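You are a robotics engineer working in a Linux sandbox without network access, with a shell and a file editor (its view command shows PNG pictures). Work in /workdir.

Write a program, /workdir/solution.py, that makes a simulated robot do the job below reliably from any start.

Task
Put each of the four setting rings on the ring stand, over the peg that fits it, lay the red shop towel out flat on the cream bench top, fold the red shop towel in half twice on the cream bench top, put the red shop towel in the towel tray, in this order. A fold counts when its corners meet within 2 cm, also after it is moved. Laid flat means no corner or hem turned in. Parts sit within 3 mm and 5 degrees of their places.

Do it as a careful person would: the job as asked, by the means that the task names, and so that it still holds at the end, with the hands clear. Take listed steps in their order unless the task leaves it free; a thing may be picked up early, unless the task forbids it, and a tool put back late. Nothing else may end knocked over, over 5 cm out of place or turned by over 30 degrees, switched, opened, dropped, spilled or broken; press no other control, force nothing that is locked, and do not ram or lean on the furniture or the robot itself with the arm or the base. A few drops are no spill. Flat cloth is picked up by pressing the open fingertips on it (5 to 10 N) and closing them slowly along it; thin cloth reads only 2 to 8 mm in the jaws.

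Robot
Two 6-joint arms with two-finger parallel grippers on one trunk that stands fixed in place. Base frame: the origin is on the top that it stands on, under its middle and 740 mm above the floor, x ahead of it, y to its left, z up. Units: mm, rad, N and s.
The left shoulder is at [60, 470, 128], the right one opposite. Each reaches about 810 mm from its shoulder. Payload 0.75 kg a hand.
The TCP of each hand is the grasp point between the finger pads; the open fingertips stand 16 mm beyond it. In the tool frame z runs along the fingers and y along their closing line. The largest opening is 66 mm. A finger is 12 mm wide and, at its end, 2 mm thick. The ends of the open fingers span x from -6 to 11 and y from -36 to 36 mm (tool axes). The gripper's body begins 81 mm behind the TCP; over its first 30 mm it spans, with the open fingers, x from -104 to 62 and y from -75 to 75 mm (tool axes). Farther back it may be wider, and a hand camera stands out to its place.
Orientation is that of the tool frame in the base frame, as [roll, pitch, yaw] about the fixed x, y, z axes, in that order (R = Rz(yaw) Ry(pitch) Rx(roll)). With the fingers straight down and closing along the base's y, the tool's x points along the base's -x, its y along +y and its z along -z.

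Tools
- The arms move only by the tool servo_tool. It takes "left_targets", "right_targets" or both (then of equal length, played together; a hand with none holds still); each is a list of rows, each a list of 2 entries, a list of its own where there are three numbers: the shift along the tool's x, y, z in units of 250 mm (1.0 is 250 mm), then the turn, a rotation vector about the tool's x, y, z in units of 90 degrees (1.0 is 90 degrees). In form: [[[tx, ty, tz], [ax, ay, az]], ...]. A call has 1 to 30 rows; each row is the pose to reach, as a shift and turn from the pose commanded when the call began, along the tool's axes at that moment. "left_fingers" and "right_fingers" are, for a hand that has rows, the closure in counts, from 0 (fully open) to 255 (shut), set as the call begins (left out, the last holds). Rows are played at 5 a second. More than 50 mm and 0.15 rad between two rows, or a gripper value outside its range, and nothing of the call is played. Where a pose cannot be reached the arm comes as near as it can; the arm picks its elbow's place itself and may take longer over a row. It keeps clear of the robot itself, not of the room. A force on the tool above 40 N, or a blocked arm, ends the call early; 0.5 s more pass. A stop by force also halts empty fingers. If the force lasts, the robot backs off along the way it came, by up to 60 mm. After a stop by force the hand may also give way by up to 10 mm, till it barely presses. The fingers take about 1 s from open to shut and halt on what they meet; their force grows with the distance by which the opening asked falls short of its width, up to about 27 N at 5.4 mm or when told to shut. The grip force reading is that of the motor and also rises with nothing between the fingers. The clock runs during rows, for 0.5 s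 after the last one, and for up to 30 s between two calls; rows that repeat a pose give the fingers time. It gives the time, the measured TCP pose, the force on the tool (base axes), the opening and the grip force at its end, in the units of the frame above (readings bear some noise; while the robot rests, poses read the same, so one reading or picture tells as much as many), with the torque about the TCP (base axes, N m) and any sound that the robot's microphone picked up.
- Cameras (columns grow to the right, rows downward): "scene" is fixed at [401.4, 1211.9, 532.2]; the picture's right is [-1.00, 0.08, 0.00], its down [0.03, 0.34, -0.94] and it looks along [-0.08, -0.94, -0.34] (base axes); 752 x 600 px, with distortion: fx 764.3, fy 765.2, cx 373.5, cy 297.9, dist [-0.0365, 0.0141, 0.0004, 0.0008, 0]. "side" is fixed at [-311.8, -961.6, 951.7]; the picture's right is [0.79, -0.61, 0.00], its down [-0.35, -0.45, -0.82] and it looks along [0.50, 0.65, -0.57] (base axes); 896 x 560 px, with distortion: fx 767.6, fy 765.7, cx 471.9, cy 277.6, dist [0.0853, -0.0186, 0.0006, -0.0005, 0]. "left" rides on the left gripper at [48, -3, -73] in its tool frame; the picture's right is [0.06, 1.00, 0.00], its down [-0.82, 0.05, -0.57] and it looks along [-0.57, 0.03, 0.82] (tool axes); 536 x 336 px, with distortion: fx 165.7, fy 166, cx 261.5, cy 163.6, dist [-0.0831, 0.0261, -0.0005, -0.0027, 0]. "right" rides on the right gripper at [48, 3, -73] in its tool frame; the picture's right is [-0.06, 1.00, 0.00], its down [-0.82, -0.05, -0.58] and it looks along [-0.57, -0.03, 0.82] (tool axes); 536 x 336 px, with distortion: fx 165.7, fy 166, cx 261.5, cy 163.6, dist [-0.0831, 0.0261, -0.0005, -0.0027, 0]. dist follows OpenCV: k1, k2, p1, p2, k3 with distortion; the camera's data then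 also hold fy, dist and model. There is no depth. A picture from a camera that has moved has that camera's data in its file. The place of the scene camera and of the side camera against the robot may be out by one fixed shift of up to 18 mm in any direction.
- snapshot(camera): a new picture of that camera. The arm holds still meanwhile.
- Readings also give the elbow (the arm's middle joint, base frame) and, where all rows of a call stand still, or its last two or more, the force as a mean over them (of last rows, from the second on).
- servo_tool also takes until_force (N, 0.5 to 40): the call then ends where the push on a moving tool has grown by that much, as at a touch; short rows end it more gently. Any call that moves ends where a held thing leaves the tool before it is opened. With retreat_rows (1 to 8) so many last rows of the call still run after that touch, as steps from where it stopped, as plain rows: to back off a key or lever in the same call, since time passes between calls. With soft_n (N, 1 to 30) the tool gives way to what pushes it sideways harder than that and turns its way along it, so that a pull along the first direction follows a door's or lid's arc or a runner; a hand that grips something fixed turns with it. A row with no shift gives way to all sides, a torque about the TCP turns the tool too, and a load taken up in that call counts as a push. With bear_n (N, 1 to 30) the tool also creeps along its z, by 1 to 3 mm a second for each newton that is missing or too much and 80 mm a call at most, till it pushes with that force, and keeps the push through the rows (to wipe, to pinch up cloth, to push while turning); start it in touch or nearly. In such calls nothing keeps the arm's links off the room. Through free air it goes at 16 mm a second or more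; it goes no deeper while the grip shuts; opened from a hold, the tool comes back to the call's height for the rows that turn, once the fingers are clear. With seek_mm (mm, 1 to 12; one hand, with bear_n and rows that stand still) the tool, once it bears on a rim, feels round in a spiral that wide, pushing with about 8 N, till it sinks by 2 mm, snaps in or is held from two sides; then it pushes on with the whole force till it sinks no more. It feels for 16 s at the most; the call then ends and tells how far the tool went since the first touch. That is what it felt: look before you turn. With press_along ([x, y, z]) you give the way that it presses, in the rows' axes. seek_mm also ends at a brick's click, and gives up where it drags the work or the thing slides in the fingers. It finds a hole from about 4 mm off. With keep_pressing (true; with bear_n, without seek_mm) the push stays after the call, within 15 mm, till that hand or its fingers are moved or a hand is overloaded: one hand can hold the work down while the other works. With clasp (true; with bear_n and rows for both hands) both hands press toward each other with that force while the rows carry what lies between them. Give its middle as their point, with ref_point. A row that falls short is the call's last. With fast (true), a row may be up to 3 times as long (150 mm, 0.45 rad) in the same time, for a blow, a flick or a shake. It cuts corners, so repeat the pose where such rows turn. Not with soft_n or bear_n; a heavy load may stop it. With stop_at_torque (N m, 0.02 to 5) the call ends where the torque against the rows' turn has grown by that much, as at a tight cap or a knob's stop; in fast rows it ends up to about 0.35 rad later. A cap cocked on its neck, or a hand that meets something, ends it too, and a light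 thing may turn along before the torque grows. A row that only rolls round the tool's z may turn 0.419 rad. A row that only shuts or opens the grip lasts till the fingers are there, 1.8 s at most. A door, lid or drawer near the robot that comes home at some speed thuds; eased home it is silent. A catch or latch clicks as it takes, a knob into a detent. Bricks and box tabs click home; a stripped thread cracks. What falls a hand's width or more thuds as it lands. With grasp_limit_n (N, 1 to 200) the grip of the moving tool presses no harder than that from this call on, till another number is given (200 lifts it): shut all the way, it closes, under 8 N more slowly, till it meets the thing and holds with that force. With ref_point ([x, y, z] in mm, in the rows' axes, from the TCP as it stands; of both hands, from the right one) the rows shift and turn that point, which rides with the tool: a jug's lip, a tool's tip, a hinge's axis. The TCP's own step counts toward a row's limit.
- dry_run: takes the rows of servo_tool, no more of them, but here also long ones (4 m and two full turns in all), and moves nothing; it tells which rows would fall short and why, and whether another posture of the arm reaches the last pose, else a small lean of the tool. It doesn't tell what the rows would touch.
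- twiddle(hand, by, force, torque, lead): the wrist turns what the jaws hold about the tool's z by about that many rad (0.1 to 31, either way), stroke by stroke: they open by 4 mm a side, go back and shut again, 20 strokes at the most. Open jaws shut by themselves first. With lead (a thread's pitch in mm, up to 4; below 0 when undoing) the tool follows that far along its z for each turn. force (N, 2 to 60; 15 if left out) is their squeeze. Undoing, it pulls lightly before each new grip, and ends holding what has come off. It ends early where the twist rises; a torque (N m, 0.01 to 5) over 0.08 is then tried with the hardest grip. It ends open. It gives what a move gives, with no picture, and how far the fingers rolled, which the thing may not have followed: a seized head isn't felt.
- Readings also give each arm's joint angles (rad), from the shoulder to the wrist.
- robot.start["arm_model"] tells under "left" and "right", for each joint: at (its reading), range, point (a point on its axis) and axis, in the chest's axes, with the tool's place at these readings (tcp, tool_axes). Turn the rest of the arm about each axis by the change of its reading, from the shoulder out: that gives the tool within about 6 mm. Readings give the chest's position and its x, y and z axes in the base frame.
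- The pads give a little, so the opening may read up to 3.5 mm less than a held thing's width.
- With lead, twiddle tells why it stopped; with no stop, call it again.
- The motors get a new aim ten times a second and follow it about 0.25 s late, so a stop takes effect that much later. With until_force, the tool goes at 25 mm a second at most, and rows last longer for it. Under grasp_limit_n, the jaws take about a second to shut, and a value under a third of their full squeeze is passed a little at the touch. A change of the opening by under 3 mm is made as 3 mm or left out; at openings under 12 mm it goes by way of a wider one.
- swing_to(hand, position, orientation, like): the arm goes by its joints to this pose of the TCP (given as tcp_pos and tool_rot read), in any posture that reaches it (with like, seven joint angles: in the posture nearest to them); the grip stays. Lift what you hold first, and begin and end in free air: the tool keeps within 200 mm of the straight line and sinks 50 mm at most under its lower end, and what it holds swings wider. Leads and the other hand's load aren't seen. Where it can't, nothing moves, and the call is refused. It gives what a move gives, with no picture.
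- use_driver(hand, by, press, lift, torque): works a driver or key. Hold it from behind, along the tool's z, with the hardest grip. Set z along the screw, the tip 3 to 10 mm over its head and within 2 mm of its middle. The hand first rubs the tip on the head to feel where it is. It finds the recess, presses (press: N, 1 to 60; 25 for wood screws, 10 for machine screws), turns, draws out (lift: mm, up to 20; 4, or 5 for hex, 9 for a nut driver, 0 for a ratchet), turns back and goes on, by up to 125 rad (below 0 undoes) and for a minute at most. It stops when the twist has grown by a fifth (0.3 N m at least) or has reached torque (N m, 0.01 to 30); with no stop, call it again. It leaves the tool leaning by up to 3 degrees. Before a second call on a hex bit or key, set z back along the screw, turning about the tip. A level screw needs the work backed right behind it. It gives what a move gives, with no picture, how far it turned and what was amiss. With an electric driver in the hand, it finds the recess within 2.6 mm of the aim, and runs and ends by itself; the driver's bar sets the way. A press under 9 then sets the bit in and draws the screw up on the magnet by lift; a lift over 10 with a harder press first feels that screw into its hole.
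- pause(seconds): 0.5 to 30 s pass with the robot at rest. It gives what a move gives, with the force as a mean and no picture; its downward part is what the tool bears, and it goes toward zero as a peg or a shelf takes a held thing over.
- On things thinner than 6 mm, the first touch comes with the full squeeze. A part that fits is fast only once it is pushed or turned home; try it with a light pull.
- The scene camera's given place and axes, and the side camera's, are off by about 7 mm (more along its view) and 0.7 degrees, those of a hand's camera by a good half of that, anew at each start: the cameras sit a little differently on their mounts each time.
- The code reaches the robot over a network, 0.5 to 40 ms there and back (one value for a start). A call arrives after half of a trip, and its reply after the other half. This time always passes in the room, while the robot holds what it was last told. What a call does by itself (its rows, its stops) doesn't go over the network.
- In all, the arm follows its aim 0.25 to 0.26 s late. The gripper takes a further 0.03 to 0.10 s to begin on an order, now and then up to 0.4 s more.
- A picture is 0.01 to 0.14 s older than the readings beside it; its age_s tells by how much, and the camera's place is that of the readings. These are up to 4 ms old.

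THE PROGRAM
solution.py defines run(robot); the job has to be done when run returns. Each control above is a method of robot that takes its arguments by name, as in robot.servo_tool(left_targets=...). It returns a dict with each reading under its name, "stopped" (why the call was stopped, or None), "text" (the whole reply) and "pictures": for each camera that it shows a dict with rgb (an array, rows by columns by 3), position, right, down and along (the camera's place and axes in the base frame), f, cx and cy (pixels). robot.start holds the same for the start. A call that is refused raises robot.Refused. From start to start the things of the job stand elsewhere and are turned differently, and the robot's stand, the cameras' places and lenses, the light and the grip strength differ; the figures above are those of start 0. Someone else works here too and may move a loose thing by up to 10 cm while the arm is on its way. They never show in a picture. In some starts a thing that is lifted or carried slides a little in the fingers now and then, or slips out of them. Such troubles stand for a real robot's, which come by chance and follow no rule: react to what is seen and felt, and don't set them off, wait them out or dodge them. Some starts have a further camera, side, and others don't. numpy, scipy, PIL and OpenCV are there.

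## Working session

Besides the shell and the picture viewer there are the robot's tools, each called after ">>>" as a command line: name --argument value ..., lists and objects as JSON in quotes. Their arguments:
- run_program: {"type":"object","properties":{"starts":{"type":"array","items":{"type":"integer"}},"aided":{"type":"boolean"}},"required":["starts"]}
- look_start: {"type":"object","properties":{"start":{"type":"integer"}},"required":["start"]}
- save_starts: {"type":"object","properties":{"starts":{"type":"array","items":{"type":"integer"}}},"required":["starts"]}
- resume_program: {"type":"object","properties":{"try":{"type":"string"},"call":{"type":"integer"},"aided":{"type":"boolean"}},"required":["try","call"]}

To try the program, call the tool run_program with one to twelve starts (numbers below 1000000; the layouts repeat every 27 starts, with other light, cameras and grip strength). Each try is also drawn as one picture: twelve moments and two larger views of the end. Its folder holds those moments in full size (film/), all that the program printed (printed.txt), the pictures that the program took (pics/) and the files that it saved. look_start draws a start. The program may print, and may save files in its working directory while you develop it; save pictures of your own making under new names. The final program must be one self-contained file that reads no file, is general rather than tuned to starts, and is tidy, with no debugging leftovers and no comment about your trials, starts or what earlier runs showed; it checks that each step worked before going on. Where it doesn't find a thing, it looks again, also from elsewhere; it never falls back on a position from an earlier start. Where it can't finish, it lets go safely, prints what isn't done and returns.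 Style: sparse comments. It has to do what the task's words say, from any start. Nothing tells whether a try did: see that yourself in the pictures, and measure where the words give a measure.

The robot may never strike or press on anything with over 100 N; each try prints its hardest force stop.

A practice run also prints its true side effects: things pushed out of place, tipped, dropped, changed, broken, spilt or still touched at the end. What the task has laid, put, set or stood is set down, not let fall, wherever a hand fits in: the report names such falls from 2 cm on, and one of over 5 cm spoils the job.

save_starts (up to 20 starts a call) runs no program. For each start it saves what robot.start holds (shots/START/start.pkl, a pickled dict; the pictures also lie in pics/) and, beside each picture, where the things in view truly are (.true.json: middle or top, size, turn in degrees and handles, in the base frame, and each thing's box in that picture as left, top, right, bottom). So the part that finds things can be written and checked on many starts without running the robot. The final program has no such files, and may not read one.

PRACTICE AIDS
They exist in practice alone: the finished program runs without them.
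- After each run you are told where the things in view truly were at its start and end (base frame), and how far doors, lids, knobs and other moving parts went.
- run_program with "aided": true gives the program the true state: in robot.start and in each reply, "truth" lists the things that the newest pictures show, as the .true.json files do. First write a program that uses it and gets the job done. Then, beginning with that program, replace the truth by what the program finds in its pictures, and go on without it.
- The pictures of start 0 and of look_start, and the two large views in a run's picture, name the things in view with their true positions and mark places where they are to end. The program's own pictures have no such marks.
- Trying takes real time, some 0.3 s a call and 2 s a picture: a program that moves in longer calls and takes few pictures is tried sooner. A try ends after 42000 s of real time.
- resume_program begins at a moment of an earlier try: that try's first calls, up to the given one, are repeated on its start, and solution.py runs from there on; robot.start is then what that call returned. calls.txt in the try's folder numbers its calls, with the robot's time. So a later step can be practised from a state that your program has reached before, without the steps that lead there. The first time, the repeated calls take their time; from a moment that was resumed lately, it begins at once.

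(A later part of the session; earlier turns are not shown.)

```bash
cd /workdir && ls && ls dev src && wc -l src/*.py dev/*.py && cat dev/go.sh dev/build.py && cat dev/x_t1.py
```

```text
dev
pics
runs
shots
solution.py
src
start0
dev:
__pycache__
build.py
dbg.py
fit.py
fit2.py
go.sh
lay.py
layouts.py
lib.py
mont.py
off.py
play.py
play2.py
see.sh
sfm.py
sol.py
t1.py
t10.py
t11.py
t2.py
t3.py
t4.py
t5.py
t6.py
t7.py
t8.py
t9.py
vis.py
x_c1.py
x_c10.py
x_c11.py
x_c12.py
x_c2.py
x_c3.py
x_c4.py
x_c5.py
x_c6.py
x_c7.py
x_c8.py
x_c9.py
x_cal.py
x_f1.py
x_f2.py
x_f3.py
x_f4.py
x_f5.py
x_f6.py
x_r1.py
x_set.py
x_t1.py
x_tmp.py
xlib.py

src:
a_core.py
b_calib.py
c_scene.py
d_rings.py
e_shape.py
f_towel.py
   517 src/a_core.py
   116 src/b_calib.py
   317 src/c_scene.py
   280 src/d_rings.py
   111 src/e_shape.py
   336 src/f_towel.py
    12 dev/build.py
    63 dev/dbg.py
    38 dev/fit.py
    27 dev/fit2.py
    26 dev/lay.py
    13 dev/layouts.py
    51 dev/lib.py
    11 dev/mont.py
    35 dev/off.py
    21 dev/play.py
    33 dev/play2.py
    93 dev/sfm.py
  1679 dev/sol.py
    11 dev/t1.py
    14 dev/t10.py
    15 dev/t11.py
    12 dev/t2.py
    14 dev/t3.py
    21 dev/t4.py
    25 dev/t5.py
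    41 dev/t6.py
    30 dev/t7.py
    12 dev/t8.py
    10 dev/t9.py
    29 dev/vis.py
     7 dev/x_c1.py
    19 dev/x_c10.py
    25 dev/x_c11.py
     8 dev/x_c12.py
    11 dev/x_c2.py
    10 dev/x_c3.py
     8 dev/x_c4.py
    17 dev/x_c5.py
    17 dev/x_c6.py
     7 dev/x_c7.py
    17 dev/x_c8.py
    21 dev/x_c9.py
    16 dev/x_cal.py
    18 dev/x_f1.py
    14 dev/x_f2.py
    19 dev/x_f3.py
     4 dev/x_f4.py
    19 dev/x_f5.py
    12 dev/x_f6.py
    13 dev/x_r1.py
     9 dev/x_set.py
    15 dev/x_t1.py
    16 dev/x_tmp.py
   132 dev/xlib.py
  4467 total
#!/bin/bash
cd /workdir/dev; cat xlib.py $1 > /tmp/x.py; python3 build.py /tmp/x.py; cd /tmp; python3 -c "import sys; sys.path.insert(0,'/workdir'); import solution"
import sys,glob,re
final='--final' in sys.argv
extra=[a for a in sys.argv[1:] if not a.startswith('--')]
src=''.join(open(f).read() for f in sorted(glob.glob('/workdir/src/[a-y]_*.py')))
if final:
    src=''.join(l for l in src.splitlines(True) if '#DBG' not in l)
    src=src.rstrip()+'\n'
else:
    src=src.replace('import itertools\n',"import sys; sys.path.insert(0,'/workdir/dev')\nfrom dbg import *\nimport itertools\n",1)
    open('/workdir/dev/sol.py','w').write(src)
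    for e in extra: src+='\n'+open(e).read()
open('/workdir/solution.py','w').write(src)
def stage(T,what):
    C=corners(); D=norm(C[:,None]-C[None]); D2=norm(C[:,None,:2]-C[None,:,:2])
    dbg('STAGE',what,C.astype(int).tolist(),'nearest',np.sort(D,1)[:,1].round(),'max3 %.0f max2 %.0f'%(D.max(),D2.max())); dbg_keep(T,what)
def cloth(rig,world,shape=None):
    place=np.array([260.0,world.tray[1]+117.5+154+35]); place[1]=max(place[1],5)
    T=Towel(rig,world,place)
    try:
        shape=T.spread(shape or T.search()); stage(T,'flat')
        shape=T.first_fold(shape); stage(T,'fold1')
        shape=T.second_fold(shape); stage(T,'fold2')
        shape=T.stow(shape); stage(T,'tray')
    except Trouble as t: dbg('FAILED',t); print(t); T.let_go()
def run(robot):
    rig,x=resume(robot,RUN); world=World(rig.arms); world.__dict__.update(x['world'])
    cloth(rig,world)
```

```bash
cd /workdir && cat src/a_core.py
```

```text
"""Rings onto their pegs, then spread, fold and stow the shop towel."""
import itertools

import cv2
import numpy as np
from scipy.optimize import least_squares
from scipy.spatial.transform import Rotation

cv2.setNumThreads(1)

HANDS = ("left", "right")
JOINTS = [0, 1, 3, 4, 5, 6]
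UP = np.array([0.0, 0.0, 1.0])
OPEN = 66.0
TIP = 16.0
CLEAR = 125.0


class Trouble(Exception):
    """A step did not work out."""


class Lost(Trouble):
    """A thing is not where it was."""


class Missed(Trouble):
    """The fingers shut on nothing."""


# ---------------------------------------------------------------- geometry

def rot(v):
    return cv2.Rodrigues(np.asarray(v, float))[0]


def rot_y(a):
    c, s = np.cos(a), np.sin(a)
    return np.array([[c, 0, s], [0, 1, 0], [-s, 0, c]])


def rot_z(a):
    c, s = np.cos(a), np.sin(a)
    return np.array([[c, -s, 0], [s, c, 0], [0, 0, 1]])


def turn_of(R):
    return Rotation.from_matrix(R).as_rotvec()


def pose(p, R):
    T = np.eye(4)
    T[:3, :3], T[:3, 3] = R, p
    return T


def invert(T):
    return pose(-T[:3, :3].T @ T[:3, 3], T[:3, :3].T)


def carry(T, points):
    return np.asarray(points, float) @ T[:3, :3].T + T[:3, 3]


def shifted(T, d):
    return pose(T[:3, 3] + d, T[:3, :3])


def blend(A, B, t):
    R = A[:3, :3] @ rot(t * turn_of(A[:3, :3].T @ B[:3, :3]))
    return pose(A[:3, 3] + t * (B[:3, 3] - A[:3, 3]), R)


def gap(A, B):
    """Distance and angle between two poses."""
    c = (np.sum(A[:3, :3] * B[:3, :3]) - 1) / 2
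    return norm(A[:3, 3] - B[:3, 3]), np.arccos(np.clip(c, -1, 1))


def norm(v):
    return np.linalg.norm(v, axis=-1)


def unit(v):
    v = np.asarray(v, float)
    return v / np.maximum(norm(v), 1e-9)[..., None]


def way(a):
    return np.stack([np.cos(a), np.sin(a)], -1)


def bearing(v):
    return np.arctan2(v[..., 1], v[..., 0])


def wrap(a):
    return (a + np.pi) % (2 * np.pi) - np.pi


def across(v):
    return np.stack([-v[..., 1], v[..., 0]], -1)


def at(xy, z):
    xy = np.asarray(xy, float)[..., :2]
    return np.concatenate([xy, np.broadcast_to(z, xy.shape[:-1])[..., None]], -1)


def frame(place):
    """The pose of a thing that stands at (x, y, turn)."""
    return pose(at(place, 0.0), rot_z(place[2]))


def compass(n):
    return way(np.arange(n) * 2 * np.pi / n)


def attitude(heading, lean=0.0, toward=None):
    """Fingers down, camera facing `heading`, fingers leaning by `lean` to `toward`."""
    toward = heading if toward is None else toward
    return rot_z(toward) @ rot_y(-lean) @ rot_z(heading - toward) @ np.diag([-1.0, 1.0, -1.0])


# ---------------------------------------------------------------- arms

class Arm:
    """Kinematics of one arm, its calibration and what it was last told."""

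    def __init__(self, name, start):
        model = start["arm_model"][name]
        points = np.array(model["point"])[JOINTS]
        q = np.array(model["at"])[JOINTS]
        self.name = name
        self.limits = np.array(model["range"])[JOINTS]
        self.sign = np.sign(model["axis"][0][2])
        self.shoulder = points[1] + start["chest position"]
        self.upper = (rot_z(self.sign * q[0]) @ rot_y(q[1])).T @ (points[2] - points[1]) * [1, 0, 1]
        self.fore = norm(points[4] - points[2])
        self.hand = norm(np.array(model["tcp"]) - points[4])
        self.rest = pose(self.shoulder * [1, 1, 0] + [260, 0, 280], attitude(0.0))
        self.offset = np.zeros(6)
        self.mount_given = None
        self.mount_error = np.eye(4)
        self.read(start)
        self.forget_command()

    def read(self, reply):
        R = Rotation.from_euler("xyz", reply[self.name + "_tool_rot"]).as_matrix()
        self.reading = pose(reply[self.name + "_tcp_pos"], R)
        self.q = self.joints(self.reading)
        self.force = np.array(reply.get(self.name + "_mean force", reply[self.name + "_contact_force"]))
        self.width = reply[self.name + "_gripper_width"]

    def forget_command(self):
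        self.command = self.q - (self.play(self.q, 1) + self.play(self.q, -1)) / 2
        self.in_step = False

    def tool(self, q):
        base = rot_z(self.sign * q[0])
        elbow = base @ rot_y(q[1] + q[2])
        R = elbow @ rot_z(self.sign * q[3]) @ rot_y(q[4]) @ rot_z(self.sign * q[5])
        p = self.shoulder + base @ rot_y(q[1]) @ self.upper + elbow[:, 2] * self.fore + R[:, 2] * self.hand
        return pose(p, R)

    def joints(self, T):
        w = T[:3, 3] - self.hand * T[:3, 2] - self.shoulder
        a, b, d = norm(self.upper), self.fore, norm(w)
        crank = np.arctan2(self.upper[0], self.upper[2])
        bend = np.arccos(np.clip((d * d - a * a - b * b) / (2 * a * b), -1, 1))
        slope = np.arctan2(np.hypot(w[0], w[1]), w[2]) - np.arctan2(b * np.sin(bend), a + b * np.cos(bend))
        swing = np.arctan2(w[1], w[0])
        R = (rot_z(swing) @ rot_y(slope + bend)).T @ T[:3, :3]
        roll, pitch = np.arctan2(R[1, 2], R[0, 2]), np.arccos(np.clip(R[2, 2], -1, 1))
        spin = np.arctan2(R[2, 1], -R[2, 0])
        return np.array([self.sign * swing, slope - crank, bend + crank, self.sign * roll, pitch, self.sign * spin])

    def stretch(self, T):
        return norm(T[:3, 3] - self.hand * T[:3, 2] - self.shoulder)

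    def reaches(self, T, stretch=586.0):
        if not 170 < self.stretch(T) < stretch:
            return False
        q = self.joints(T)
        inside = np.all(q > self.limits[:, 0] + 0.1) and np.all(q < self.limits[:, 1] - [0.1, 0.05, 0.1, 0.1, 0.1, 0.15])
        return bool(inside and q[4] > 0.15 and abs(q[3]) < 1.9)

    def play(self, q, direction):
        """How far each joint stays off its command after moving that way."""
        out = norm((rot_y(q[1]) @ self.upper + rot_y(q[1] + q[2])[:, 2] * self.fore)[:1])
        rising = np.array([-3.0, 2.0, -1.0, -3.0, -4.0, -4.0])
        falling = np.array([3.0, 0.085 * out, 16.0, 3.0, 4.0, 4.0])
        return np.where(np.asarray(direction) > 0, rising, falling) / 1000

    @property
    def true(self):
        return self.tool(self.q + self.offset)

    @property
    def mount(self):
        return self.mount_given @ self.mount_error

    def outward(self, p):
        return bearing(np.asarray(p, float)[:2] - self.shoulder[:2])

    def span(self, p):
        return norm(np.asarray(p, float)[..., :2] - self.shoulder[:2])


class Rig:
    """Moves and pictures, all in calibrated poses."""

    def __init__(self, robot):
        self.robot = robot
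        self.arms = {h: Arm(h, robot.start) for h in HANDS}
        self.stopped = None
        for h, arm in self.arms.items():
            arm.mount_given = invert(arm.reading) @ View(robot.start["pictures"][h]).T

    def call(self, tool, **arguments):
        reply = getattr(self.robot, tool)(**arguments)
        for arm in self.arms.values():
            arm.read(reply)
        self.stopped = reply["stopped"]
        return reply

    def pause(self, seconds=0.5):
        self.call("pause", seconds=seconds)

    def look(self, hand):
        view = View(self.robot.snapshot(camera=hand)["pictures"][hand])
        view.arm = arm = self.arms[hand]
        view.q = arm.joints(view.T @ invert(arm.mount_given))
        view.width = arm.width
        view.place()
        dbg_view(view)  #DBG
        return view

    def send(self, paths, widths=None, **options):
        """Play joint commands as rows."""
        rows = max(len(p) for p in paths.values())
        paths = {h: list(p) + [p[-1]] * (rows - len(p)) for h, p in paths.items()}
        for first in range(0, rows, 30):
            arguments = dict(options)
            for h, path in paths.items():
                arm = self.arms[h]
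                back = invert(arm.tool(arm.command))
                steps = [back @ arm.tool(q) for q in path[first:first + 30]]
                arguments[h + "_targets"] = [
                    [(D[:3, 3] / 250).tolist(), (turn_of(D[:3, :3]) / (np.pi / 2)).tolist()] for D in steps]
                if widths and h in widths:
                    arguments[h + "_fingers"] = int(round(255 * (1 - np.clip(widths[h] / OPEN, 0, 1))))
            self.call("servo_tool", **arguments)
            for h, path in paths.items():
                self.arms[h].command = path[first:first + 30][-1]
                if self.stopped or "bear_n" in options:
                    self.arms[h].forget_command()
            if self.stopped:
                raise Trouble(self.stopped)

    def follow(self, paths, rest=1, **options):
        """Follow true joint paths, leading each joint by its play."""
        commands = {}
        for h, path in paths.items():
            arm = self.arms[h]
            last, lag, commands[h] = arm.q, arm.q - arm.command, []
            for q in path:
                q = q - arm.offset
                step = q - last
                room = np.minimum(4 * np.abs(step), 0.02)
                lag = lag + np.clip(arm.play(q, step) - lag, -room, room)
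                commands[h].append(q - lag)
                last = q
            commands[h] += commands[h][-1:] * rest
        self.send(self.within_row_limits(commands), **options)

    def within_row_limits(self, commands):
        rows = max(len(p) for p in commands.values())
        paths = {h: [self.arms[h].command] + p + p[-1:] * (rows - len(p)) for h, p in commands.items()}
        out = {h: [] for h in paths}
        for k in range(rows):
            gaps = [gap(self.arms[h].tool(p[k]), self.arms[h].tool(p[k + 1])) for h, p in paths.items()]
            n = int(max(max(d / 47, a / 0.14) for d, a in gaps)) + 1
            for h, p in paths.items():
                out[h] += [p[k] + (p[k + 1] - p[k]) * (i + 1) / n for i in range(n)]
        return out

    def move(self, goals, step=30.0, **options):
        """Straight moves through one pose or a list of poses a hand, the hands in time."""
        goals = {h: [self.arms[h].true] + (g if isinstance(g, list) else [g]) for h, g in goals.items()}
        paths = {h: [] for h in goals}
        for k in range(len(next(iter(goals.values()))) - 1):
            gaps = [gap(g[k], g[k + 1]) for g in goals.values()]
            n = int(max(max(d / step, a / 0.11) for d, a in gaps)) + 1
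            for h, g in goals.items():
                paths[h] += [self.arms[h].joints(blend(g[k], g[k + 1], (i + 1) / n)) for i in range(n)]
        self.follow(paths, **options)

    def travel(self, goals, floor=0.0, step=42.0, **options):
        """Go by the joints, rising to `floor` first and coming down from it last."""
        routes = {}
        for h, goal in goals.items():
            arm = self.arms[h]
            routes[h] = [arm.true, self.raised(arm, arm.true, floor), self.raised(arm, goal, floor), goal]
        if not all(self.arms[h].in_step for h in goals):
            self.move({h: r[1] for h, r in routes.items()})
            for h in goals:
                self.get_in_step(h)
                routes[h][0] = routes[h][1] = self.arms[h].true
        paths = {h: [] for h in goals}
        for k in range(3):
            ends = {h: [self.arms[h].joints(T) for T in r[k:k + 2]] for h, r in routes.items()}
            size = max(max(gap(r[k], r[k + 1])[0] / step, np.abs(ends[h][1] - ends[h][0]).max() / 0.125)
                       for h, r in routes.items())
            n = int(np.ceil(size - 0.05))
            for h, (a, b) in ends.items():
                for i in range(n):
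                    t = (i + 1) / n
                    on_line = self.arms[h].joints(blend(routes[h][k], routes[h][k + 1], t))
                    paths[h].append(a + (b - a) * t if k == 1 else on_line)
        if not next(iter(paths.values())):
            paths = {h: [self.arms[h].joints(goal)] for h, goal in goals.items()}
        self.follow(paths, **options)

    @staticmethod
    def raised(arm, T, z):
        """The pose lifted to height z, drawn toward the shoulder as far as reach demands."""
        if T[2, 3] >= z:
            return T
        T = pose(at(T[:3, 3], z), T[:3, :3])
        for _ in range(40):
            if arm.stretch(T) < 598:
                break
            T = shifted(T, -5 * at(way(arm.outward(T[:3, 3])), 0))
        return T

    def get_in_step(self, hand, goal=None):
        """Rows count from the commanded pose, which only an absolute move makes known."""
        arm = self.arms[hand]
        if goal is None and arm.in_step:
            return
        q = arm.command
        if goal is not None:
            q = arm.joints(goal) - arm.offset
            q = q - arm.play(q, q - arm.q)
        T = arm.tool(q)
        try:
            self.call("swing_to", hand=hand, position=T[:3, 3].tolist(), like=np.insert(q, 2, 0.0).tolist(),
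                      orientation=Rotation.from_matrix(T[:3, :3]).as_euler("xyz").tolist())
        except self.robot.Refused:
            dbg('swing refused')  #DBG
            return None if goal is None else self.move({hand: goal}, step=10)
        arm.command, arm.in_step = q, True
        if self.stopped:
            arm.forget_command()
            raise Trouble(self.stopped)

    def creep(self, hand, goals):
        """Go through close-set poses one call each, learning the joints' play on the way."""
        arm, joint, extra = self.arms[hand], np.arange(6), np.zeros((2, 6))
        for goal in goals:
            q = arm.joints(goal) - arm.offset
            step = q - arm.q
            moving, side = np.abs(step) * [450, 450, 380, 200, 200, 60] > 0.25, (step > 0).astype(int)
            lag, expected = arm.q - arm.command, arm.play(q, step)
            command = np.where(moving, q - expected - extra[side, joint], arm.command)
            n = int(gap(arm.true, goal)[0] / 6) + 1
            first = arm.command + np.where(moving, lag - expected - extra[side, joint], 0) * 0.7
            rows = [first + (command - first) * (k + 1) / n for k in range(n)]
            self.send(self.within_row_limits({hand: rows + rows[-1:]}))
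            extra[side, joint] = np.where(moving, arm.q - arm.command - expected, extra[side, joint])
            dbg('    creep', arm.true[:3, 3] - goal[:3, 3], np.degrees(gap(arm.true, goal)[1]), 'F', arm.force)  #DBG

    def grip(self, widths, rows=5, **options):
        self.send({h: [self.arms[h].command] * rows for h in widths}, widths, **options)

    def press(self, hand, force, wiggle=0.0):
        """Bear straight down, circling a little if asked."""
        arm = self.arms[hand]
        T, t = arm.tool(arm.command), np.linspace(0, 1, 19 if wiggle else 4)
        circle = at(way(5 * np.pi * t) * wiggle * np.minimum(1, 3 * np.minimum(t, 1 - t))[:, None], 0)
        self.send({hand: [arm.joints(shifted(T, d)) for d in circle]}, bear_n=force, press_along=(-T[2, :3]).tolist())

    def make_room(self, hand):
        """Send the other arm to its resting place."""
        for h, arm in self.arms.items():
            if h != hand and gap(arm.true, arm.rest)[0] > 40:
                self.travel({h: arm.rest}, floor=CLEAR, rest=0)


# ---------------------------------------------------------------- pictures

class View:
    """One picture with its camera."""

    def __init__(self, picture):
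        self.rgb = np.ascontiguousarray(picture["rgb"])
        self.K = np.array([[picture["f"], 0, picture["cx"]],
                           [0, picture.get("fy", picture["f"]), picture["cy"]], [0, 0, 1.0]])
        self.dist = np.array(picture.get("dist", np.zeros(5)), float)
        u, _, v = np.linalg.svd(np.array([picture["right"], picture["down"], picture["along"]], float).T)
        self.T = pose(picture["position"], u @ v)
        self.arm = self.q = self.width = self.tool = self.bench = None

    def place(self):
        self.tool = self.arm.tool(self.q + self.arm.offset)
        self.T = self.tool @ self.arm.mount

    @property
    def eye(self):
        return self.T[:3, 3]

    def project(self, points):
        c = (np.asarray(points, np.float32) - self.eye.astype(np.float32)) @ self.T[:3, :3].astype(np.float32)
        z = np.maximum(c[..., 2], 1e-3)
        x, y = c[..., 0] / z, c[..., 1] / z
        lost = (x * x + y * y > 6) | (z < 1)
        x, y = np.where(lost, 0, x), np.where(lost, 0, y)
        r = x * x + y * y
        k1, k2, p1, p2, k3 = self.dist.tolist()
        g = 1 + r * (k1 + r * (k2 + r * k3))
        u = (x * g + 2 * p1 * x * y + p2 * (r + 2 * x * x)) * float(self.K[0, 0]) + float(self.K[0, 2])
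        v = (y * g + p1 * (r + 2 * y * y) + 2 * p2 * x * y) * float(self.K[1, 1]) + float(self.K[1, 2])
        return np.stack([np.where(lost, -999, u), np.where(lost, -999, v)], -1)

    def rays(self, pixels):
        pixels = np.asarray(pixels, float)
        n = cv2.undistortPointsIter(pixels.reshape(-1, 1, 2), self.K, self.dist, None, None, (3, 20, 1e-6))
        return at(n.reshape(pixels.shape), 1.0) @ self.T[:3, :3].T

    def hit(self, pixels, z=0.0):
        d = self.rays(pixels)
        return self.eye + d * ((z - self.eye[2]) / np.minimum(d[..., 2], -1e-3))[..., None]

    def sample(self, image, points, outside=0):
        uv = self.project(points)
        flat = uv if uv.ndim == 3 else uv.reshape(1, -1, 2)
        out = cv2.remap(image, flat, None, cv2.INTER_LINEAR, borderValue=(outside,) * 4)
        return out.reshape(uv.shape[:-1] + image.shape[2:])

    def grain(self, points):
        """Size on the bench of one pixel, in mm."""
        depth = np.abs((points - self.eye) @ self.T[:3, 2])
        return depth / self.K[0, 0] * np.sqrt(depth / self.eye[2])

    def tones(self, blur=0.7):
        """Log brightness, redness and blueness against the bench's own colour."""
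        log = np.log(cv2.GaussianBlur(self.rgb.astype(np.float32), (0, 0), blur) + 6)
        tone = np.stack([log.mean(2), log[..., 0] - log[..., 1], log[..., 2] - log[..., 1]], -1)
        if self.bench is None:
            t = tone[::4, ::4].reshape(-1, 3)
            h, w = tone.shape[:2]
            p = self.hit(np.stack(np.meshgrid(np.arange(0, w, 4), np.arange(0, h, 4)), -1).reshape(-1, 2))
            pale = (np.abs(t[:, 1]) < 0.25) & (np.abs(t[:, 2] + 0.15) < 0.35) & (t[:, 0] > np.log(60))
            near = pale & (p[:, 0] > 0) & (p[:, 0] < 660) & (np.abs(p[:, 1]) < 530)
            chosen = t[near] if near.sum() > 100 else t[pale] if pale.any() else t
            self.bench = np.median(chosen, 0)
        return tone - self.bench

    def unhidden(self, blur=0.7):
        """The tones, unknown where the robot hides the scene."""
        tone = self.tones(blur)
        light, red, blue = np.moveaxis(self.tones(1.3), -1, 0)
        dark = (np.abs(red) < 0.2) & (np.abs(blue) < 0.35) & ((light < -1.25) | (light < -0.6) & (blue > 0.045))
        labels = cv2.connectedComponents(dark.astype(np.uint8))[1]
        rim = np.unique(np.r_[labels[0], labels[-1], labels[:, 0], labels[:, -1]])
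        tone[grow(grow(np.isin(labels, rim[rim > 0]), 6), -3)] = np.nan
        return tone

    def cover(self, points):
        """Mask of the hull of some points in the picture."""
        hull = cv2.convexHull(np.round(self.project(points)).astype(np.int32).reshape(-1, 2))
        return cv2.fillConvexPoly(np.zeros(self.rgb.shape[:2], np.uint8), hull, 1) > 0


class Grid:
    """A regular raster over the bench; rows run along x and columns along y."""

    def __init__(self, low, high, cell):
        self.low, self.cell = np.array(low, float), cell
        axes = [np.arange(a, b, cell, dtype=np.float32) for a, b in zip(low, high)]
        self.xy = np.stack(np.meshgrid(*axes, indexing="ij"), -1)
        self.shape = self.xy.shape[:2]

    def points(self, z=0.0):
        return at(self.xy, z).astype(np.float32)

    def place(self, index):
        return self.low + np.asarray(index, float) * self.cell

    def value(self, image, xy, outside=0):
        index = ((np.asarray(xy)[..., 1::-1] - self.low[::-1]) / self.cell).astype(np.float32)
        flat = index if index.ndim == 3 else index.reshape(1, -1, 2)
        out = cv2.remap(np.asarray(image, np.float32), flat, None, cv2.INTER_LINEAR, borderValue=(outside,) * 4)
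        return out.reshape(index.shape[:-1] + image.shape[2:])

    def polygon(self, corners):
        mask = np.zeros(self.shape, np.uint8)
        index = (np.asarray(corners)[:, 1::-1] - self.low[::-1]) / self.cell
        return cv2.fillPoly(mask, [np.round(index * 16).astype(np.int32)], 1, shift=4) > 0


def blur(image, sigma):
    return cv2.GaussianBlur(np.asarray(image, np.float32), (0, 0), sigma)


def grow(mask, radius):
    """Dilate, or erode for a negative radius."""
    disc = cv2.getStructuringElement(cv2.MORPH_ELLIPSE, (2 * abs(radius) + 1,) * 2)
    return (cv2.dilate if radius > 0 else cv2.erode)(mask.astype(np.uint8), disc) > 0


def largest(mask):
    n, labels, stats, _ = cv2.connectedComponentsWithStats(mask.astype(np.uint8))
    return labels == 1 + np.argmax(stats[1:, cv2.CC_STAT_AREA]) if n > 1 else mask
```

```bash
cd /workdir && cat src/e_shape.py src/f_towel.py
```

```text
# ---------------------------------------------------------------- the towel's outline

SIDE = 308.0


class Shape:
    """The towel as seen from above, with the four-cornered figure that fits it best."""

    def __init__(self, views, world, z=2.0):
        grid = Grid(world.low, world.high, 1.5)
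        points, total, weights = grid.points(z), 0.0, 1e-12
        for view in views:
            tone = view.sample(view.unhidden(0.5), points, np.nan)
            weight = np.isfinite(tone[..., 0]) * (view.eye[2] / norm(points - view.eye)) ** 10 / view.eye[2] ** 2
            total, weights = total + np.nan_to_num(tone) * weight[..., None], weights + weight
        mask = largest(grow(grow(is_red(total / weights[..., None]), 2), -2))
        if mask.sum() * grid.cell ** 2 < 4000:
            raise Lost("can't see the towel")
        rim = max(cv2.findContours(mask.astype(np.uint8), cv2.RETR_EXTERNAL, cv2.CHAIN_APPROX_NONE)[0], key=len)
        self.rim = grid.place(rim[:, 0, ::-1])
        self.grid, self.mask = grid, grid.polygon(self.rim)
        self.inside = grid.xy[self.mask]
        self.centre, self.area = self.inside.mean(0), len(self.inside) * (grid.cell / SIDE) ** 2
        turn = rectangle_of(grid, self.mask)[0][2]
        self.corners = np.array([self.extreme(way(turn + (k + 0.5) * np.pi / 2)) for k in range(4)])
        self.sides = [Side(self.rim, self.corners[k - 1], self.corners[k]) for k in range(4)]
        dbg_shape(self, total / weights[..., None])  #DBG

    def extreme(self, direction):
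        reach = self.rim @ direction
        return self.rim[reach > reach.max() - 1.2].mean(0) + 2 * direction

    def side(self, direction):
        return max(self.sides, key=lambda side: side.out @ direction)

    def depth(self, xy):
        inner = cv2.distanceTransform(self.mask.astype(np.uint8), cv2.DIST_L2, 5) * self.grid.cell
        return self.grid.value(inner, xy)

    def tip(self, direction):
        """The outermost point that way, and the direction from it into the cloth."""
        point = self.extreme(direction)
        return point, unit(self.inside[norm(self.inside - point) < 70].mean(0) - point)

    def misfit(self, direction, long, wide):
        """By how many mm it differs from a rectangle that is `long` in that direction."""
        wrong = [side.length - (long if abs(side.along @ direction) > 0.7 else wide) for side in self.sides]
        diagonals = norm(self.corners[:2] - self.corners[2:])
        return max(np.abs(wrong).max(), max(side.bow for side in self.sides), np.ptp(diagonals) / 2)


class Side:
    """A stretch of the outline between two corners, counterclockwise."""

    def __init__(self, rim, start, end):
        self.start, self.length, self.along = start, norm(end - start), unit(end - start)
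        self.out = -across(self.along)
        self.s, self.t = (rim - start) @ self.along, (rim - start) @ self.out
        self.bow = max(abs(self.offset(s)) for s in np.linspace(0.04, 0.96, 24) * self.length)

    def offset(self, s):
        near = np.abs(self.s - s) < 2
        return self.t[near].max() if near.any() else -SIDE

    def point(self, s, inset):
        t = np.median([self.offset(s + d) for d in (-14, -7, 0, 7, 14)])
        return self.start + s * self.along + (t - inset) * self.out

    def middle(self, inset):
        """Halfway between the neighbouring sides."""
        s = self.s[(self.t < -10) & (self.t > -45)]
        ends = [part for part in (s[s < self.length / 4], s[s > self.length * 3 / 4]) if len(part)]
        return self.point(np.mean([np.median(e) for e in ends]) if len(ends) == 2 else self.length / 2, inset)


# middle and half size of the parts of a hand, in its tool frame
HAND_BOXES = np.array([[0, 0, -7, 9, 40, 23], [0, 0, -55, 20, 60, 26], [0, 0, -96, 35, 75, 15],
                       [-62, 0, -115, 63, 25, 35], [32, 0, -90, 32, 20, 25], [0, 0, -185, 42, 42, 75]], float)
HAND_CLOUD = np.vstack([box[:3] + box[3:] * list(itertools.product((-1, 0, 1), repeat=3)) for box in HAND_BOXES])


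def hand_gap(A, B):
    """Room between two hands."""
    clouds = np.vstack([carry(invert(A) @ B, HAND_CLOUD), carry(invert(B) @ A, HAND_CLOUD)])
    return solid_gap(np.abs(clouds[:, None] - HAND_BOXES[:, :3]) - HAND_BOXES[:, 3:]).min()


def tip_pose(point, R):
    return pose(np.asarray(point, float) - TIP * R[:, 2], R)


def tip_of(T):
    return carry(T, [0, 0, TIP])


def reaching(arm, point, R):
    """The fingertips at a point, leaning out from the shoulder as far as reach demands."""
    axis = at(across(way(arm.outward(point))), 0)
    for lean in np.arange(0, 1.5, 0.02):
        T = tip_pose(point, rot(-lean * axis) @ R)
        if arm.stretch(T) < 580:
            break
    return T


def drape(length, travel, low):
    """Distances and heights that bring hanging cloth down while its lower end is kept dragging."""
    t = np.linspace(0, 1, 9)
    return zip(length * np.sin(t * np.pi / 2) + (travel - length) * t, low + (length - low) * np.cos(t * np.pi / 2))


# ---------------------------------------------------------------- the towel

AHEAD, LEFT = np.eye(2)
SIGN = {"left": 1.0, "right": -1.0}
OTHER = {"left": "right", "right": "left"}
FACING = {h: -SIGN[h] * np.pi / 2 for h in HANDS}
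HEM_EAR, HEM_INSET = 50.0, 27.0


class Towel:
    """Spreads the towel by its corners, then folds it by lifting each fold line and laying it down."""

    def __init__(self, rig, world, place):
        self.rig, self.world, self.arms = rig, world, rig.arms
        self.place = place
        self.held = set()

    # ---- looking

    def look(self, centre, hands=HANDS, back=215.0, height=225.0, z=2.0):
        goals = {}
        for h in hands:
            point = np.array([np.clip(centre[0], 170, 450), np.clip(centre[1] + SIGN[h] * back, -600, 600)])
            heading = FACING[h] if SIGN[h] * point[1] < 330 else self.arms[h].outward(centre)
            goals[h] = reaching(self.arms[h], at(point, height), attitude(heading, -0.45))
        self.rig.travel(goals, floor=CLEAR, widths={h: OPEN for h in hands})
        return Shape([self.rig.look(h) for h in hands], self.world, z)

    def search(self):
        self.park(HANDS)
        return Shape(survey(self.rig), self.world, 10.0)

    def park(self, hands):
        self.rig.travel({h: self.arms[h].rest for h in hands}, floor=CLEAR, rest=0)

    # ---- taking hold and letting go

    def room(self, T, width):
        return self.world.gap(carry(T, hand_points(width)), ["towel"]).min()

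    def can_pinch(self, hand, T, width, other=None):
        return (self.arms[hand].reaches(T, 588) and self.room(T, width) > 7
                and (other is None or hand_gap(T, other) > 15))

    def single_pinch(self, hand, point, heading, width, turns=(0.0,)):
        """The most upright pose at that point with both fingertips level, and its cost."""
        arm, other = self.arms[hand], self.arms[OTHER[hand]].true if self.held else None
        options = [(2 * abs(lean) + abs(turn) + 0.15 * abs(wrap(heading + turn + flip - arm.outward(point))),
                    heading + turn + flip, lean)
                   for turn in turns for flip in (0, np.pi) for lean in (0, 0.12, -0.12, 0.25, -0.25, 0.4, 0.55, 0.7)]
        for cost, turned, lean in sorted(options):
            T = tip_pose(at(point, 0), attitude(turned, lean))
            if self.can_pinch(hand, T, width, other):
                return cost, T
        return np.inf, None

    def pair_pinch(self, a, b, width):
        """Poses for both hands at two points, closing across the line between them."""
        options = []
        for points in ({"left": a, "right": b}, {"left": b, "right": a}):
            line = unit(points["right"] - points["left"])
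            if line[1] > 0.45:
                continue
            choices = {}
            for h in HANDS:
                poses = [(abs(lean) + 0.2 * flip / np.pi,
                          tip_pose(at(points[h], 0), attitude(bearing(SIGN[h] * line) + flip, lean)))
                         for flip in (0, np.pi) for lean in (0, 0.1, -0.1, 0.2, -0.2, 0.3, -0.3, 0.4, 0.5, 0.6)]
                choices[h] = [(cost + 0.01 * max(self.arms[h].stretch(T) - 570, 0), T)
                              for cost, T in poses if self.can_pinch(h, T, width)]
            options += [(c + d + max(c, d), A, B) for c, A in choices["left"] for d, B in choices["right"]]
        for _, A, B in sorted(options, key=lambda option: option[0]):
            if hand_gap(A, B) > 18:
                return {"left": A, "right": B}
        return None

    def aside(self, hand, T):
        """The same attitude, higher and on that arm's own side."""
        return self.rig.raised(self.arms[hand], shifted(T, at(SIGN[hand] * 90 * LEFT, 0)), 110)

    def bear(self, widths, force, rows):
        down = unit(np.sum([-self.arms[h].true[2, :3] for h in widths], 0))
        self.rig.grip(widths, rows=rows, bear_n=force, press_along=down.tolist())

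    def gather(self, poses, width, force, high=3.0, least=1.0):
        """Press the open fingertips on the cloth and shut them along it."""
        rig, opening = self.rig, {h: width for h in poses}
        above = {h: rig.raised(self.arms[h], T, T[2, 3] + high + 40) for h, T in poses.items()}
        if len(poses) == 2:
            rig.travel({h: self.aside(h, T) for h, T in poses.items()}, floor=110, widths=opening, rest=0)
            rig.move({h: [rig.raised(self.arms[h], T, 75), T] for h, T in above.items()}, rest=0)
        else:
            rig.travel(above, floor=CLEAR, widths=opening, rest=0)
        for h, T in poses.items():
            rig.creep(h, [shifted(T, (high + z) * UP) for z in (24, 13, 6, 1)])
        self.held |= set(poses)
        self.bear(opening, force, 8)
        dbg_pinch('pressed', rig, poses)  #DBG
        self.bear({h: 0 for h in poses}, force, 6)
        dbg_pinch('shut', rig, poses)  #DBG
        if min(self.arms[h].width for h in poses) < least:
            self.bear(opening, force, 4)
            self.withdraw(poses)
            raise Missed("the fingers didn't catch the towel")
        for h in poses:
            rig.get_in_step(h, shifted(poses[h], 14 * UP))

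    def withdraw(self, hands):
        self.held -= set(hands)
        rig, goals = self.rig, {}
        for h in hands:
            T = self.arms[h].true
            clear = shifted(T, 45 * unit(UP - T[:3, 2]))
            goals[h] = [rig.raised(self.arms[h], T, clear[2, 3]) if not self.arms[h].reaches(clear) else clear]
        rig.move(goals, step=10, rest=0)
        if len(goals) == 2:
            rig.move({h: self.aside(h, g[0]) for h, g in goals.items()}, rest=0)

    def release(self, hands, width=24.0):
        self.rig.grip({h: width for h in hands}, rows=4)
        self.withdraw(hands)

    def lowest(self, hand, xy, R):
        """How far down the fingertips can go there."""
        return next((z for z in (14.0, 35.0) if self.room(reaching(self.arms[hand], at(xy, z), R), 40) > 12), 58.0)

    def let_go(self):
        """After trouble: lower what is still held and open both hands."""
        for h in sorted(self.held):
            arm = self.arms[h]
            point = tip_of(arm.true)
            R = attitude(bearing(-arm.true[:2, 0]))
            try:
                if arm.width > 0.5 and point[2] > 60:
                    self.rig.move({h: reaching(arm, at(point, self.lowest(h, point, R)), R)}, step=20)
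                self.release([h], 40)
            except Trouble:
                self.rig.pause()
        self.held = set()

    def sweep(self, origins, attitudes, direction, path, step=20.0):
        """Carry the hands in step through distances along a direction and heights."""
        path = list(path)
        self.rig.move({h: [reaching(self.arms[h], at(p + s * direction, z), attitudes[h]) for s, z in path]
                       for h, p in origins.items()}, step=step)

    def abreast(self, x, apart):
        return {h: np.array([x, self.place[1] + SIGN[h] * apart / 2]) for h in HANDS}

    def hoist(self, origins, attitudes, height):
        """Lift, and bring the hands over these points on the way."""
        goals = {}
        for h, p in origins.items():
            arm = self.arms[h]
            start, R = tip_of(arm.true), attitudes[h]
            turns = [blend(pose(0, arm.true[:3, :3]), pose(0, R), t)[:3, :3] for t in (0.0, 0.3, 0.65, 1.0)]
            goals[h] = [reaching(arm, at(start[:2] + t * (p - start[:2]), max(start[2], share * height)), turn)
                        for t, share, turn in zip((0.03, 0.3, 0.65, 1.0), (0.3, 0.75, 0.95, 1.0), turns)]
        self.rig.move(goals, step=25)

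    # ---- spreading

    def take_anywhere(self, shape):
        """Pinch up a piece near the outline with whichever hand does it better."""
        options = []
        for direction in compass(16):
            point, inward = shape.tip(direction)
            spot = point + 55 * inward
            for h in HANDS:
                cost, T = self.single_pinch(h, spot, bearing(inward), 46, (0.0, 0.5, -0.5))
                options.append((cost + (h == "right") + 0.01 * norm(point - shape.centre)
                                + 0.05 * max(30 - shape.depth(spot), 0), h, T))
        cost, hand, T = min(options, key=lambda option: option[0])
        if T is None:
            raise Trouble("the towel is out of reach")
        self.park([OTHER[hand]])
        self.gather({hand: T}, 46, 6, high=10)
        return hand

    def trail(self, hand):
        """Let the towel hang from one hand and draw it out along the bench; a corner comes last."""
        direction = SIGN[hand] * LEFT
        end = np.array([self.place[0] - 50, self.place[1] + (260 if hand == "left" else -130)])
        R = attitude(FACING[hand], 0.3)
        self.hoist({hand: end - 460 * direction}, {hand: R}, 430)
        self.sweep({hand: end}, {hand: R}, direction,
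                   [(-380, 370), (-230, 230), (-110, 115), (-30, 58), (0, self.lowest(hand, end, R))], 25)
        return -direction

    def take_tip(self, hand, shape, direction):
        point, inward = shape.tip(direction)
        for inset in (48, 70, 100):
            T = self.single_pinch(hand, point + inset * inward, bearing(inward), 42, (0.0, 0.3, -0.3, 0.6, -0.6))[1]
            if T is not None:
                return self.gather({hand: T}, 42, 6, high=5)
        raise Trouble("the towel's corner is out of reach")

    def lay_between(self):
        """Let the towel hang between the hands and draw it out away from the robot."""
        apart = norm(tip_of(self.arms["left"].true) - tip_of(self.arms["right"].true))
        attitudes = {h: attitude(FACING[h], 0.5) for h in HANDS}
        ends = self.abreast(480.0, apart)
        dbg('apart', apart)  #DBG
        self.hoist(self.abreast(105.0, apart), attitudes, 305)
        low = max(self.lowest(h, ends[h], attitudes[h]) for h in HANDS)
        self.sweep(ends, attitudes, AHEAD, [(-300, 270), (-180, 170), (-80, 85), (-25, 58), (0, low)])
        return -AHEAD

    def unfurl(self, shape):
        """Change grips to the corner that trails until two neighbouring corners are held."""
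        holder = self.take_anywhere(shape)
        behind = self.trail(holder)
        for turn in range(5):
            free = OTHER[holder]
            centre = tip_of(self.arms[holder].true)[:2] + 260 * behind if not turn else self.place + [40, 0]
            for attempt in range(3):
                shape = self.look(centre, [free], 215 if turn else 190)
                hem = shape.side(behind)
                if turn and shape.area > 0.6 and hem.length > 235 and hem.bow < 20 and hem.out @ behind > 0.9:
                    return self.release([holder], 40)
                try:
                    self.take_tip(free, shape, behind)
                    break
                except Missed:
                    if attempt == 2:
                        raise
            behind = self.lay_between()
            self.release([holder], 40)
            holder = free
        self.release([holder], 40)

    def lay_by_hem(self, hem):
        """Lift the towel by one hem, lay it out, and smooth the pinches away by opening on them."""
        poses = self.pair_pinch(hem.point(HEM_EAR, HEM_INSET), hem.point(hem.length - HEM_EAR, HEM_INSET), 42)
        if poses is None:
            raise Trouble("the towel's hem is out of reach")
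        self.gather(poses, 42, 8)
        apart = norm(tip_of(poses["left"]) - tip_of(poses["right"]))
        attitudes = self.straightened(poses)
        direction = AHEAD * np.sign(hem.out[0])
        ends = self.abreast(self.place[0] + direction[0] * (SIDE / 2 - 48), apart)
        travel = 390.0 if direction[0] < 0 else ends["left"][0] - 85
        starts = {h: p - travel * direction for h, p in ends.items()}
        self.hoist(starts, attitudes, 300)
        self.sweep(starts, attitudes, direction, drape(272, travel, 8))
        self.bear({h: 0 for h in HANDS}, 6, 5)
        self.bear({h: 46 for h in HANDS}, 6, 5)
        self.withdraw(HANDS)

    @staticmethod
    def straightened(poses):
        """The attitudes once the line between the hands runs along y."""
        turn = rot_z(np.pi / 2 - bearing(poses["left"][:2, 3] - poses["right"][:2, 3]))
        return {h: turn @ T[:3, :3] for h, T in poses.items()}

    def spread(self, shape):
        """Gives the towel's outline once it lies flat."""
        last = AHEAD
        for attempt in range(9):
            dbg('spread', attempt, 'area', shape.area, 'misfit', shape.misfit(AHEAD, SIDE, SIDE))  #DBG
            if shape.misfit(AHEAD, SIDE, SIDE) < 12 + attempt and abs(shape.side(AHEAD).out[1]) < 0.35:
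                return shape
            hems = [(side.length - 3 * side.bow - 25 * side.out @ last, k)
                    for k, side in enumerate(shape.sides) if abs(side.out[0]) > 0.6]
            score, k = max(hems, default=(0, 0))
            try:
                if shape.area > 0.6 and score > 200:
                    last = shape.sides[k].out
                    self.lay_by_hem(shape.sides[k])
                else:
                    last = AHEAD
                    self.unfurl(shape)
            except Trouble as trouble:
                dbg('TROUBLE', trouble)  #DBG
                self.let_go()
            dbg_keep(self, 'spread')  #DBG
            shape = self.look(self.place + [40 * (last is AHEAD), 0])
        raise Trouble("the towel doesn't lie flat")

    # ---- folding

    def pinch_fold(self, shape, spots, width, force, high, least):
        """Take both ends of a fold line, looking anew after a miss."""
        for attempt in range(4):
            poses = self.pair_pinch(*spots(shape), width + 4 * attempt)
            if poses is None:
                raise Trouble("the fold line is out of reach")
            try:
                self.gather(poses, width + 4 * attempt, force + attempt, high, least)
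                return poses
            except Missed:
                shape = self.look(shape.centre)
        raise Trouble("can't pinch the fold line")

    def first_fold(self, shape):
        poses = self.pinch_fold(shape, lambda s: (s.side(LEFT).middle(14), s.side(-LEFT).middle(14)), 44, 8, 3, 1.0)
        attitudes = self.straightened(poses)
        starts = self.abreast(115.0, norm(tip_of(poses["left"]) - tip_of(poses["right"])))
        self.hoist(starts, attitudes, 170)
        self.sweep(starts, attitudes, AHEAD, drape(150, 250, 12))
        self.release(HANDS)
        return self.look(np.array([310.0, self.place[1]]))

    def second_fold(self, shape):
        poses = self.pinch_fold(shape, lambda s: (s.side(-AHEAD).middle(14), s.side(AHEAD).middle(17)), 50, 10, 4, 3.0)
        attitudes = {h: T[:3, :3] for h, T in poses.items()}
        line = unit(tip_of(poses["left"]) - tip_of(poses["right"]))[:2]
        direction = -across(line) * np.sign(line[0])
        starts = {h: tip_of(T)[:2] - 105 * direction for h, T in poses.items()}
        self.hoist(starts, attitudes, 170)
        self.sweep(starts, attitudes, direction, drape(147, 225, 14))
        self.release(HANDS)
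        return self.look(shape.centre + 65 * direction, back=195, height=170, z=5)

    def stow(self, shape):
        """Take the folded towel by its last crease and lay it in the tray."""
        world = self.world
        hand = min(HANDS, key=lambda h: self.arms[h].span(world.tray))
        crease = shape.side(-LEFT)
        T = self.single_pinch(hand, crease.middle(7), bearing(crease.along), 42)[1]
        if T is None:
            raise Trouble("the folded towel is out of reach")
        # tilted so that the outer finger runs on the bench
        tilt = rot(0.12 * at(crease.along, 0)) @ T[:3, :3]
        self.park([OTHER[hand]])
        self.gather({hand: tip_pose(tip_of(T), tilt)}, 42, 7, high=5, least=3.0)
        direction = max(way(world.tray[2] + np.arange(4) * np.pi / 2), key=lambda d: d @ crease.out)
        R = rot_z(bearing(direction) - bearing(crease.out)) @ attitude(bearing(-T[:2, 0]))
        start = world.tray[:2] - 104 * direction
        self.sweep({hand: tip_of(T)[:2]}, {hand: R}, -crease.out, [(20, 70), (70, 130), (90, 195)], 18)
        self.sweep({hand: start}, {hand: R}, direction, [(0, 195), (0, 160)], 18)
        self.sweep({hand: start}, {hand: R}, direction, [(s, z + 4) for s, z in drape(143, 180, 16)], 16)
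        self.release([hand])
        return self.look(world.tray[:2], [hand], back=-110, height=170, z=9)
```

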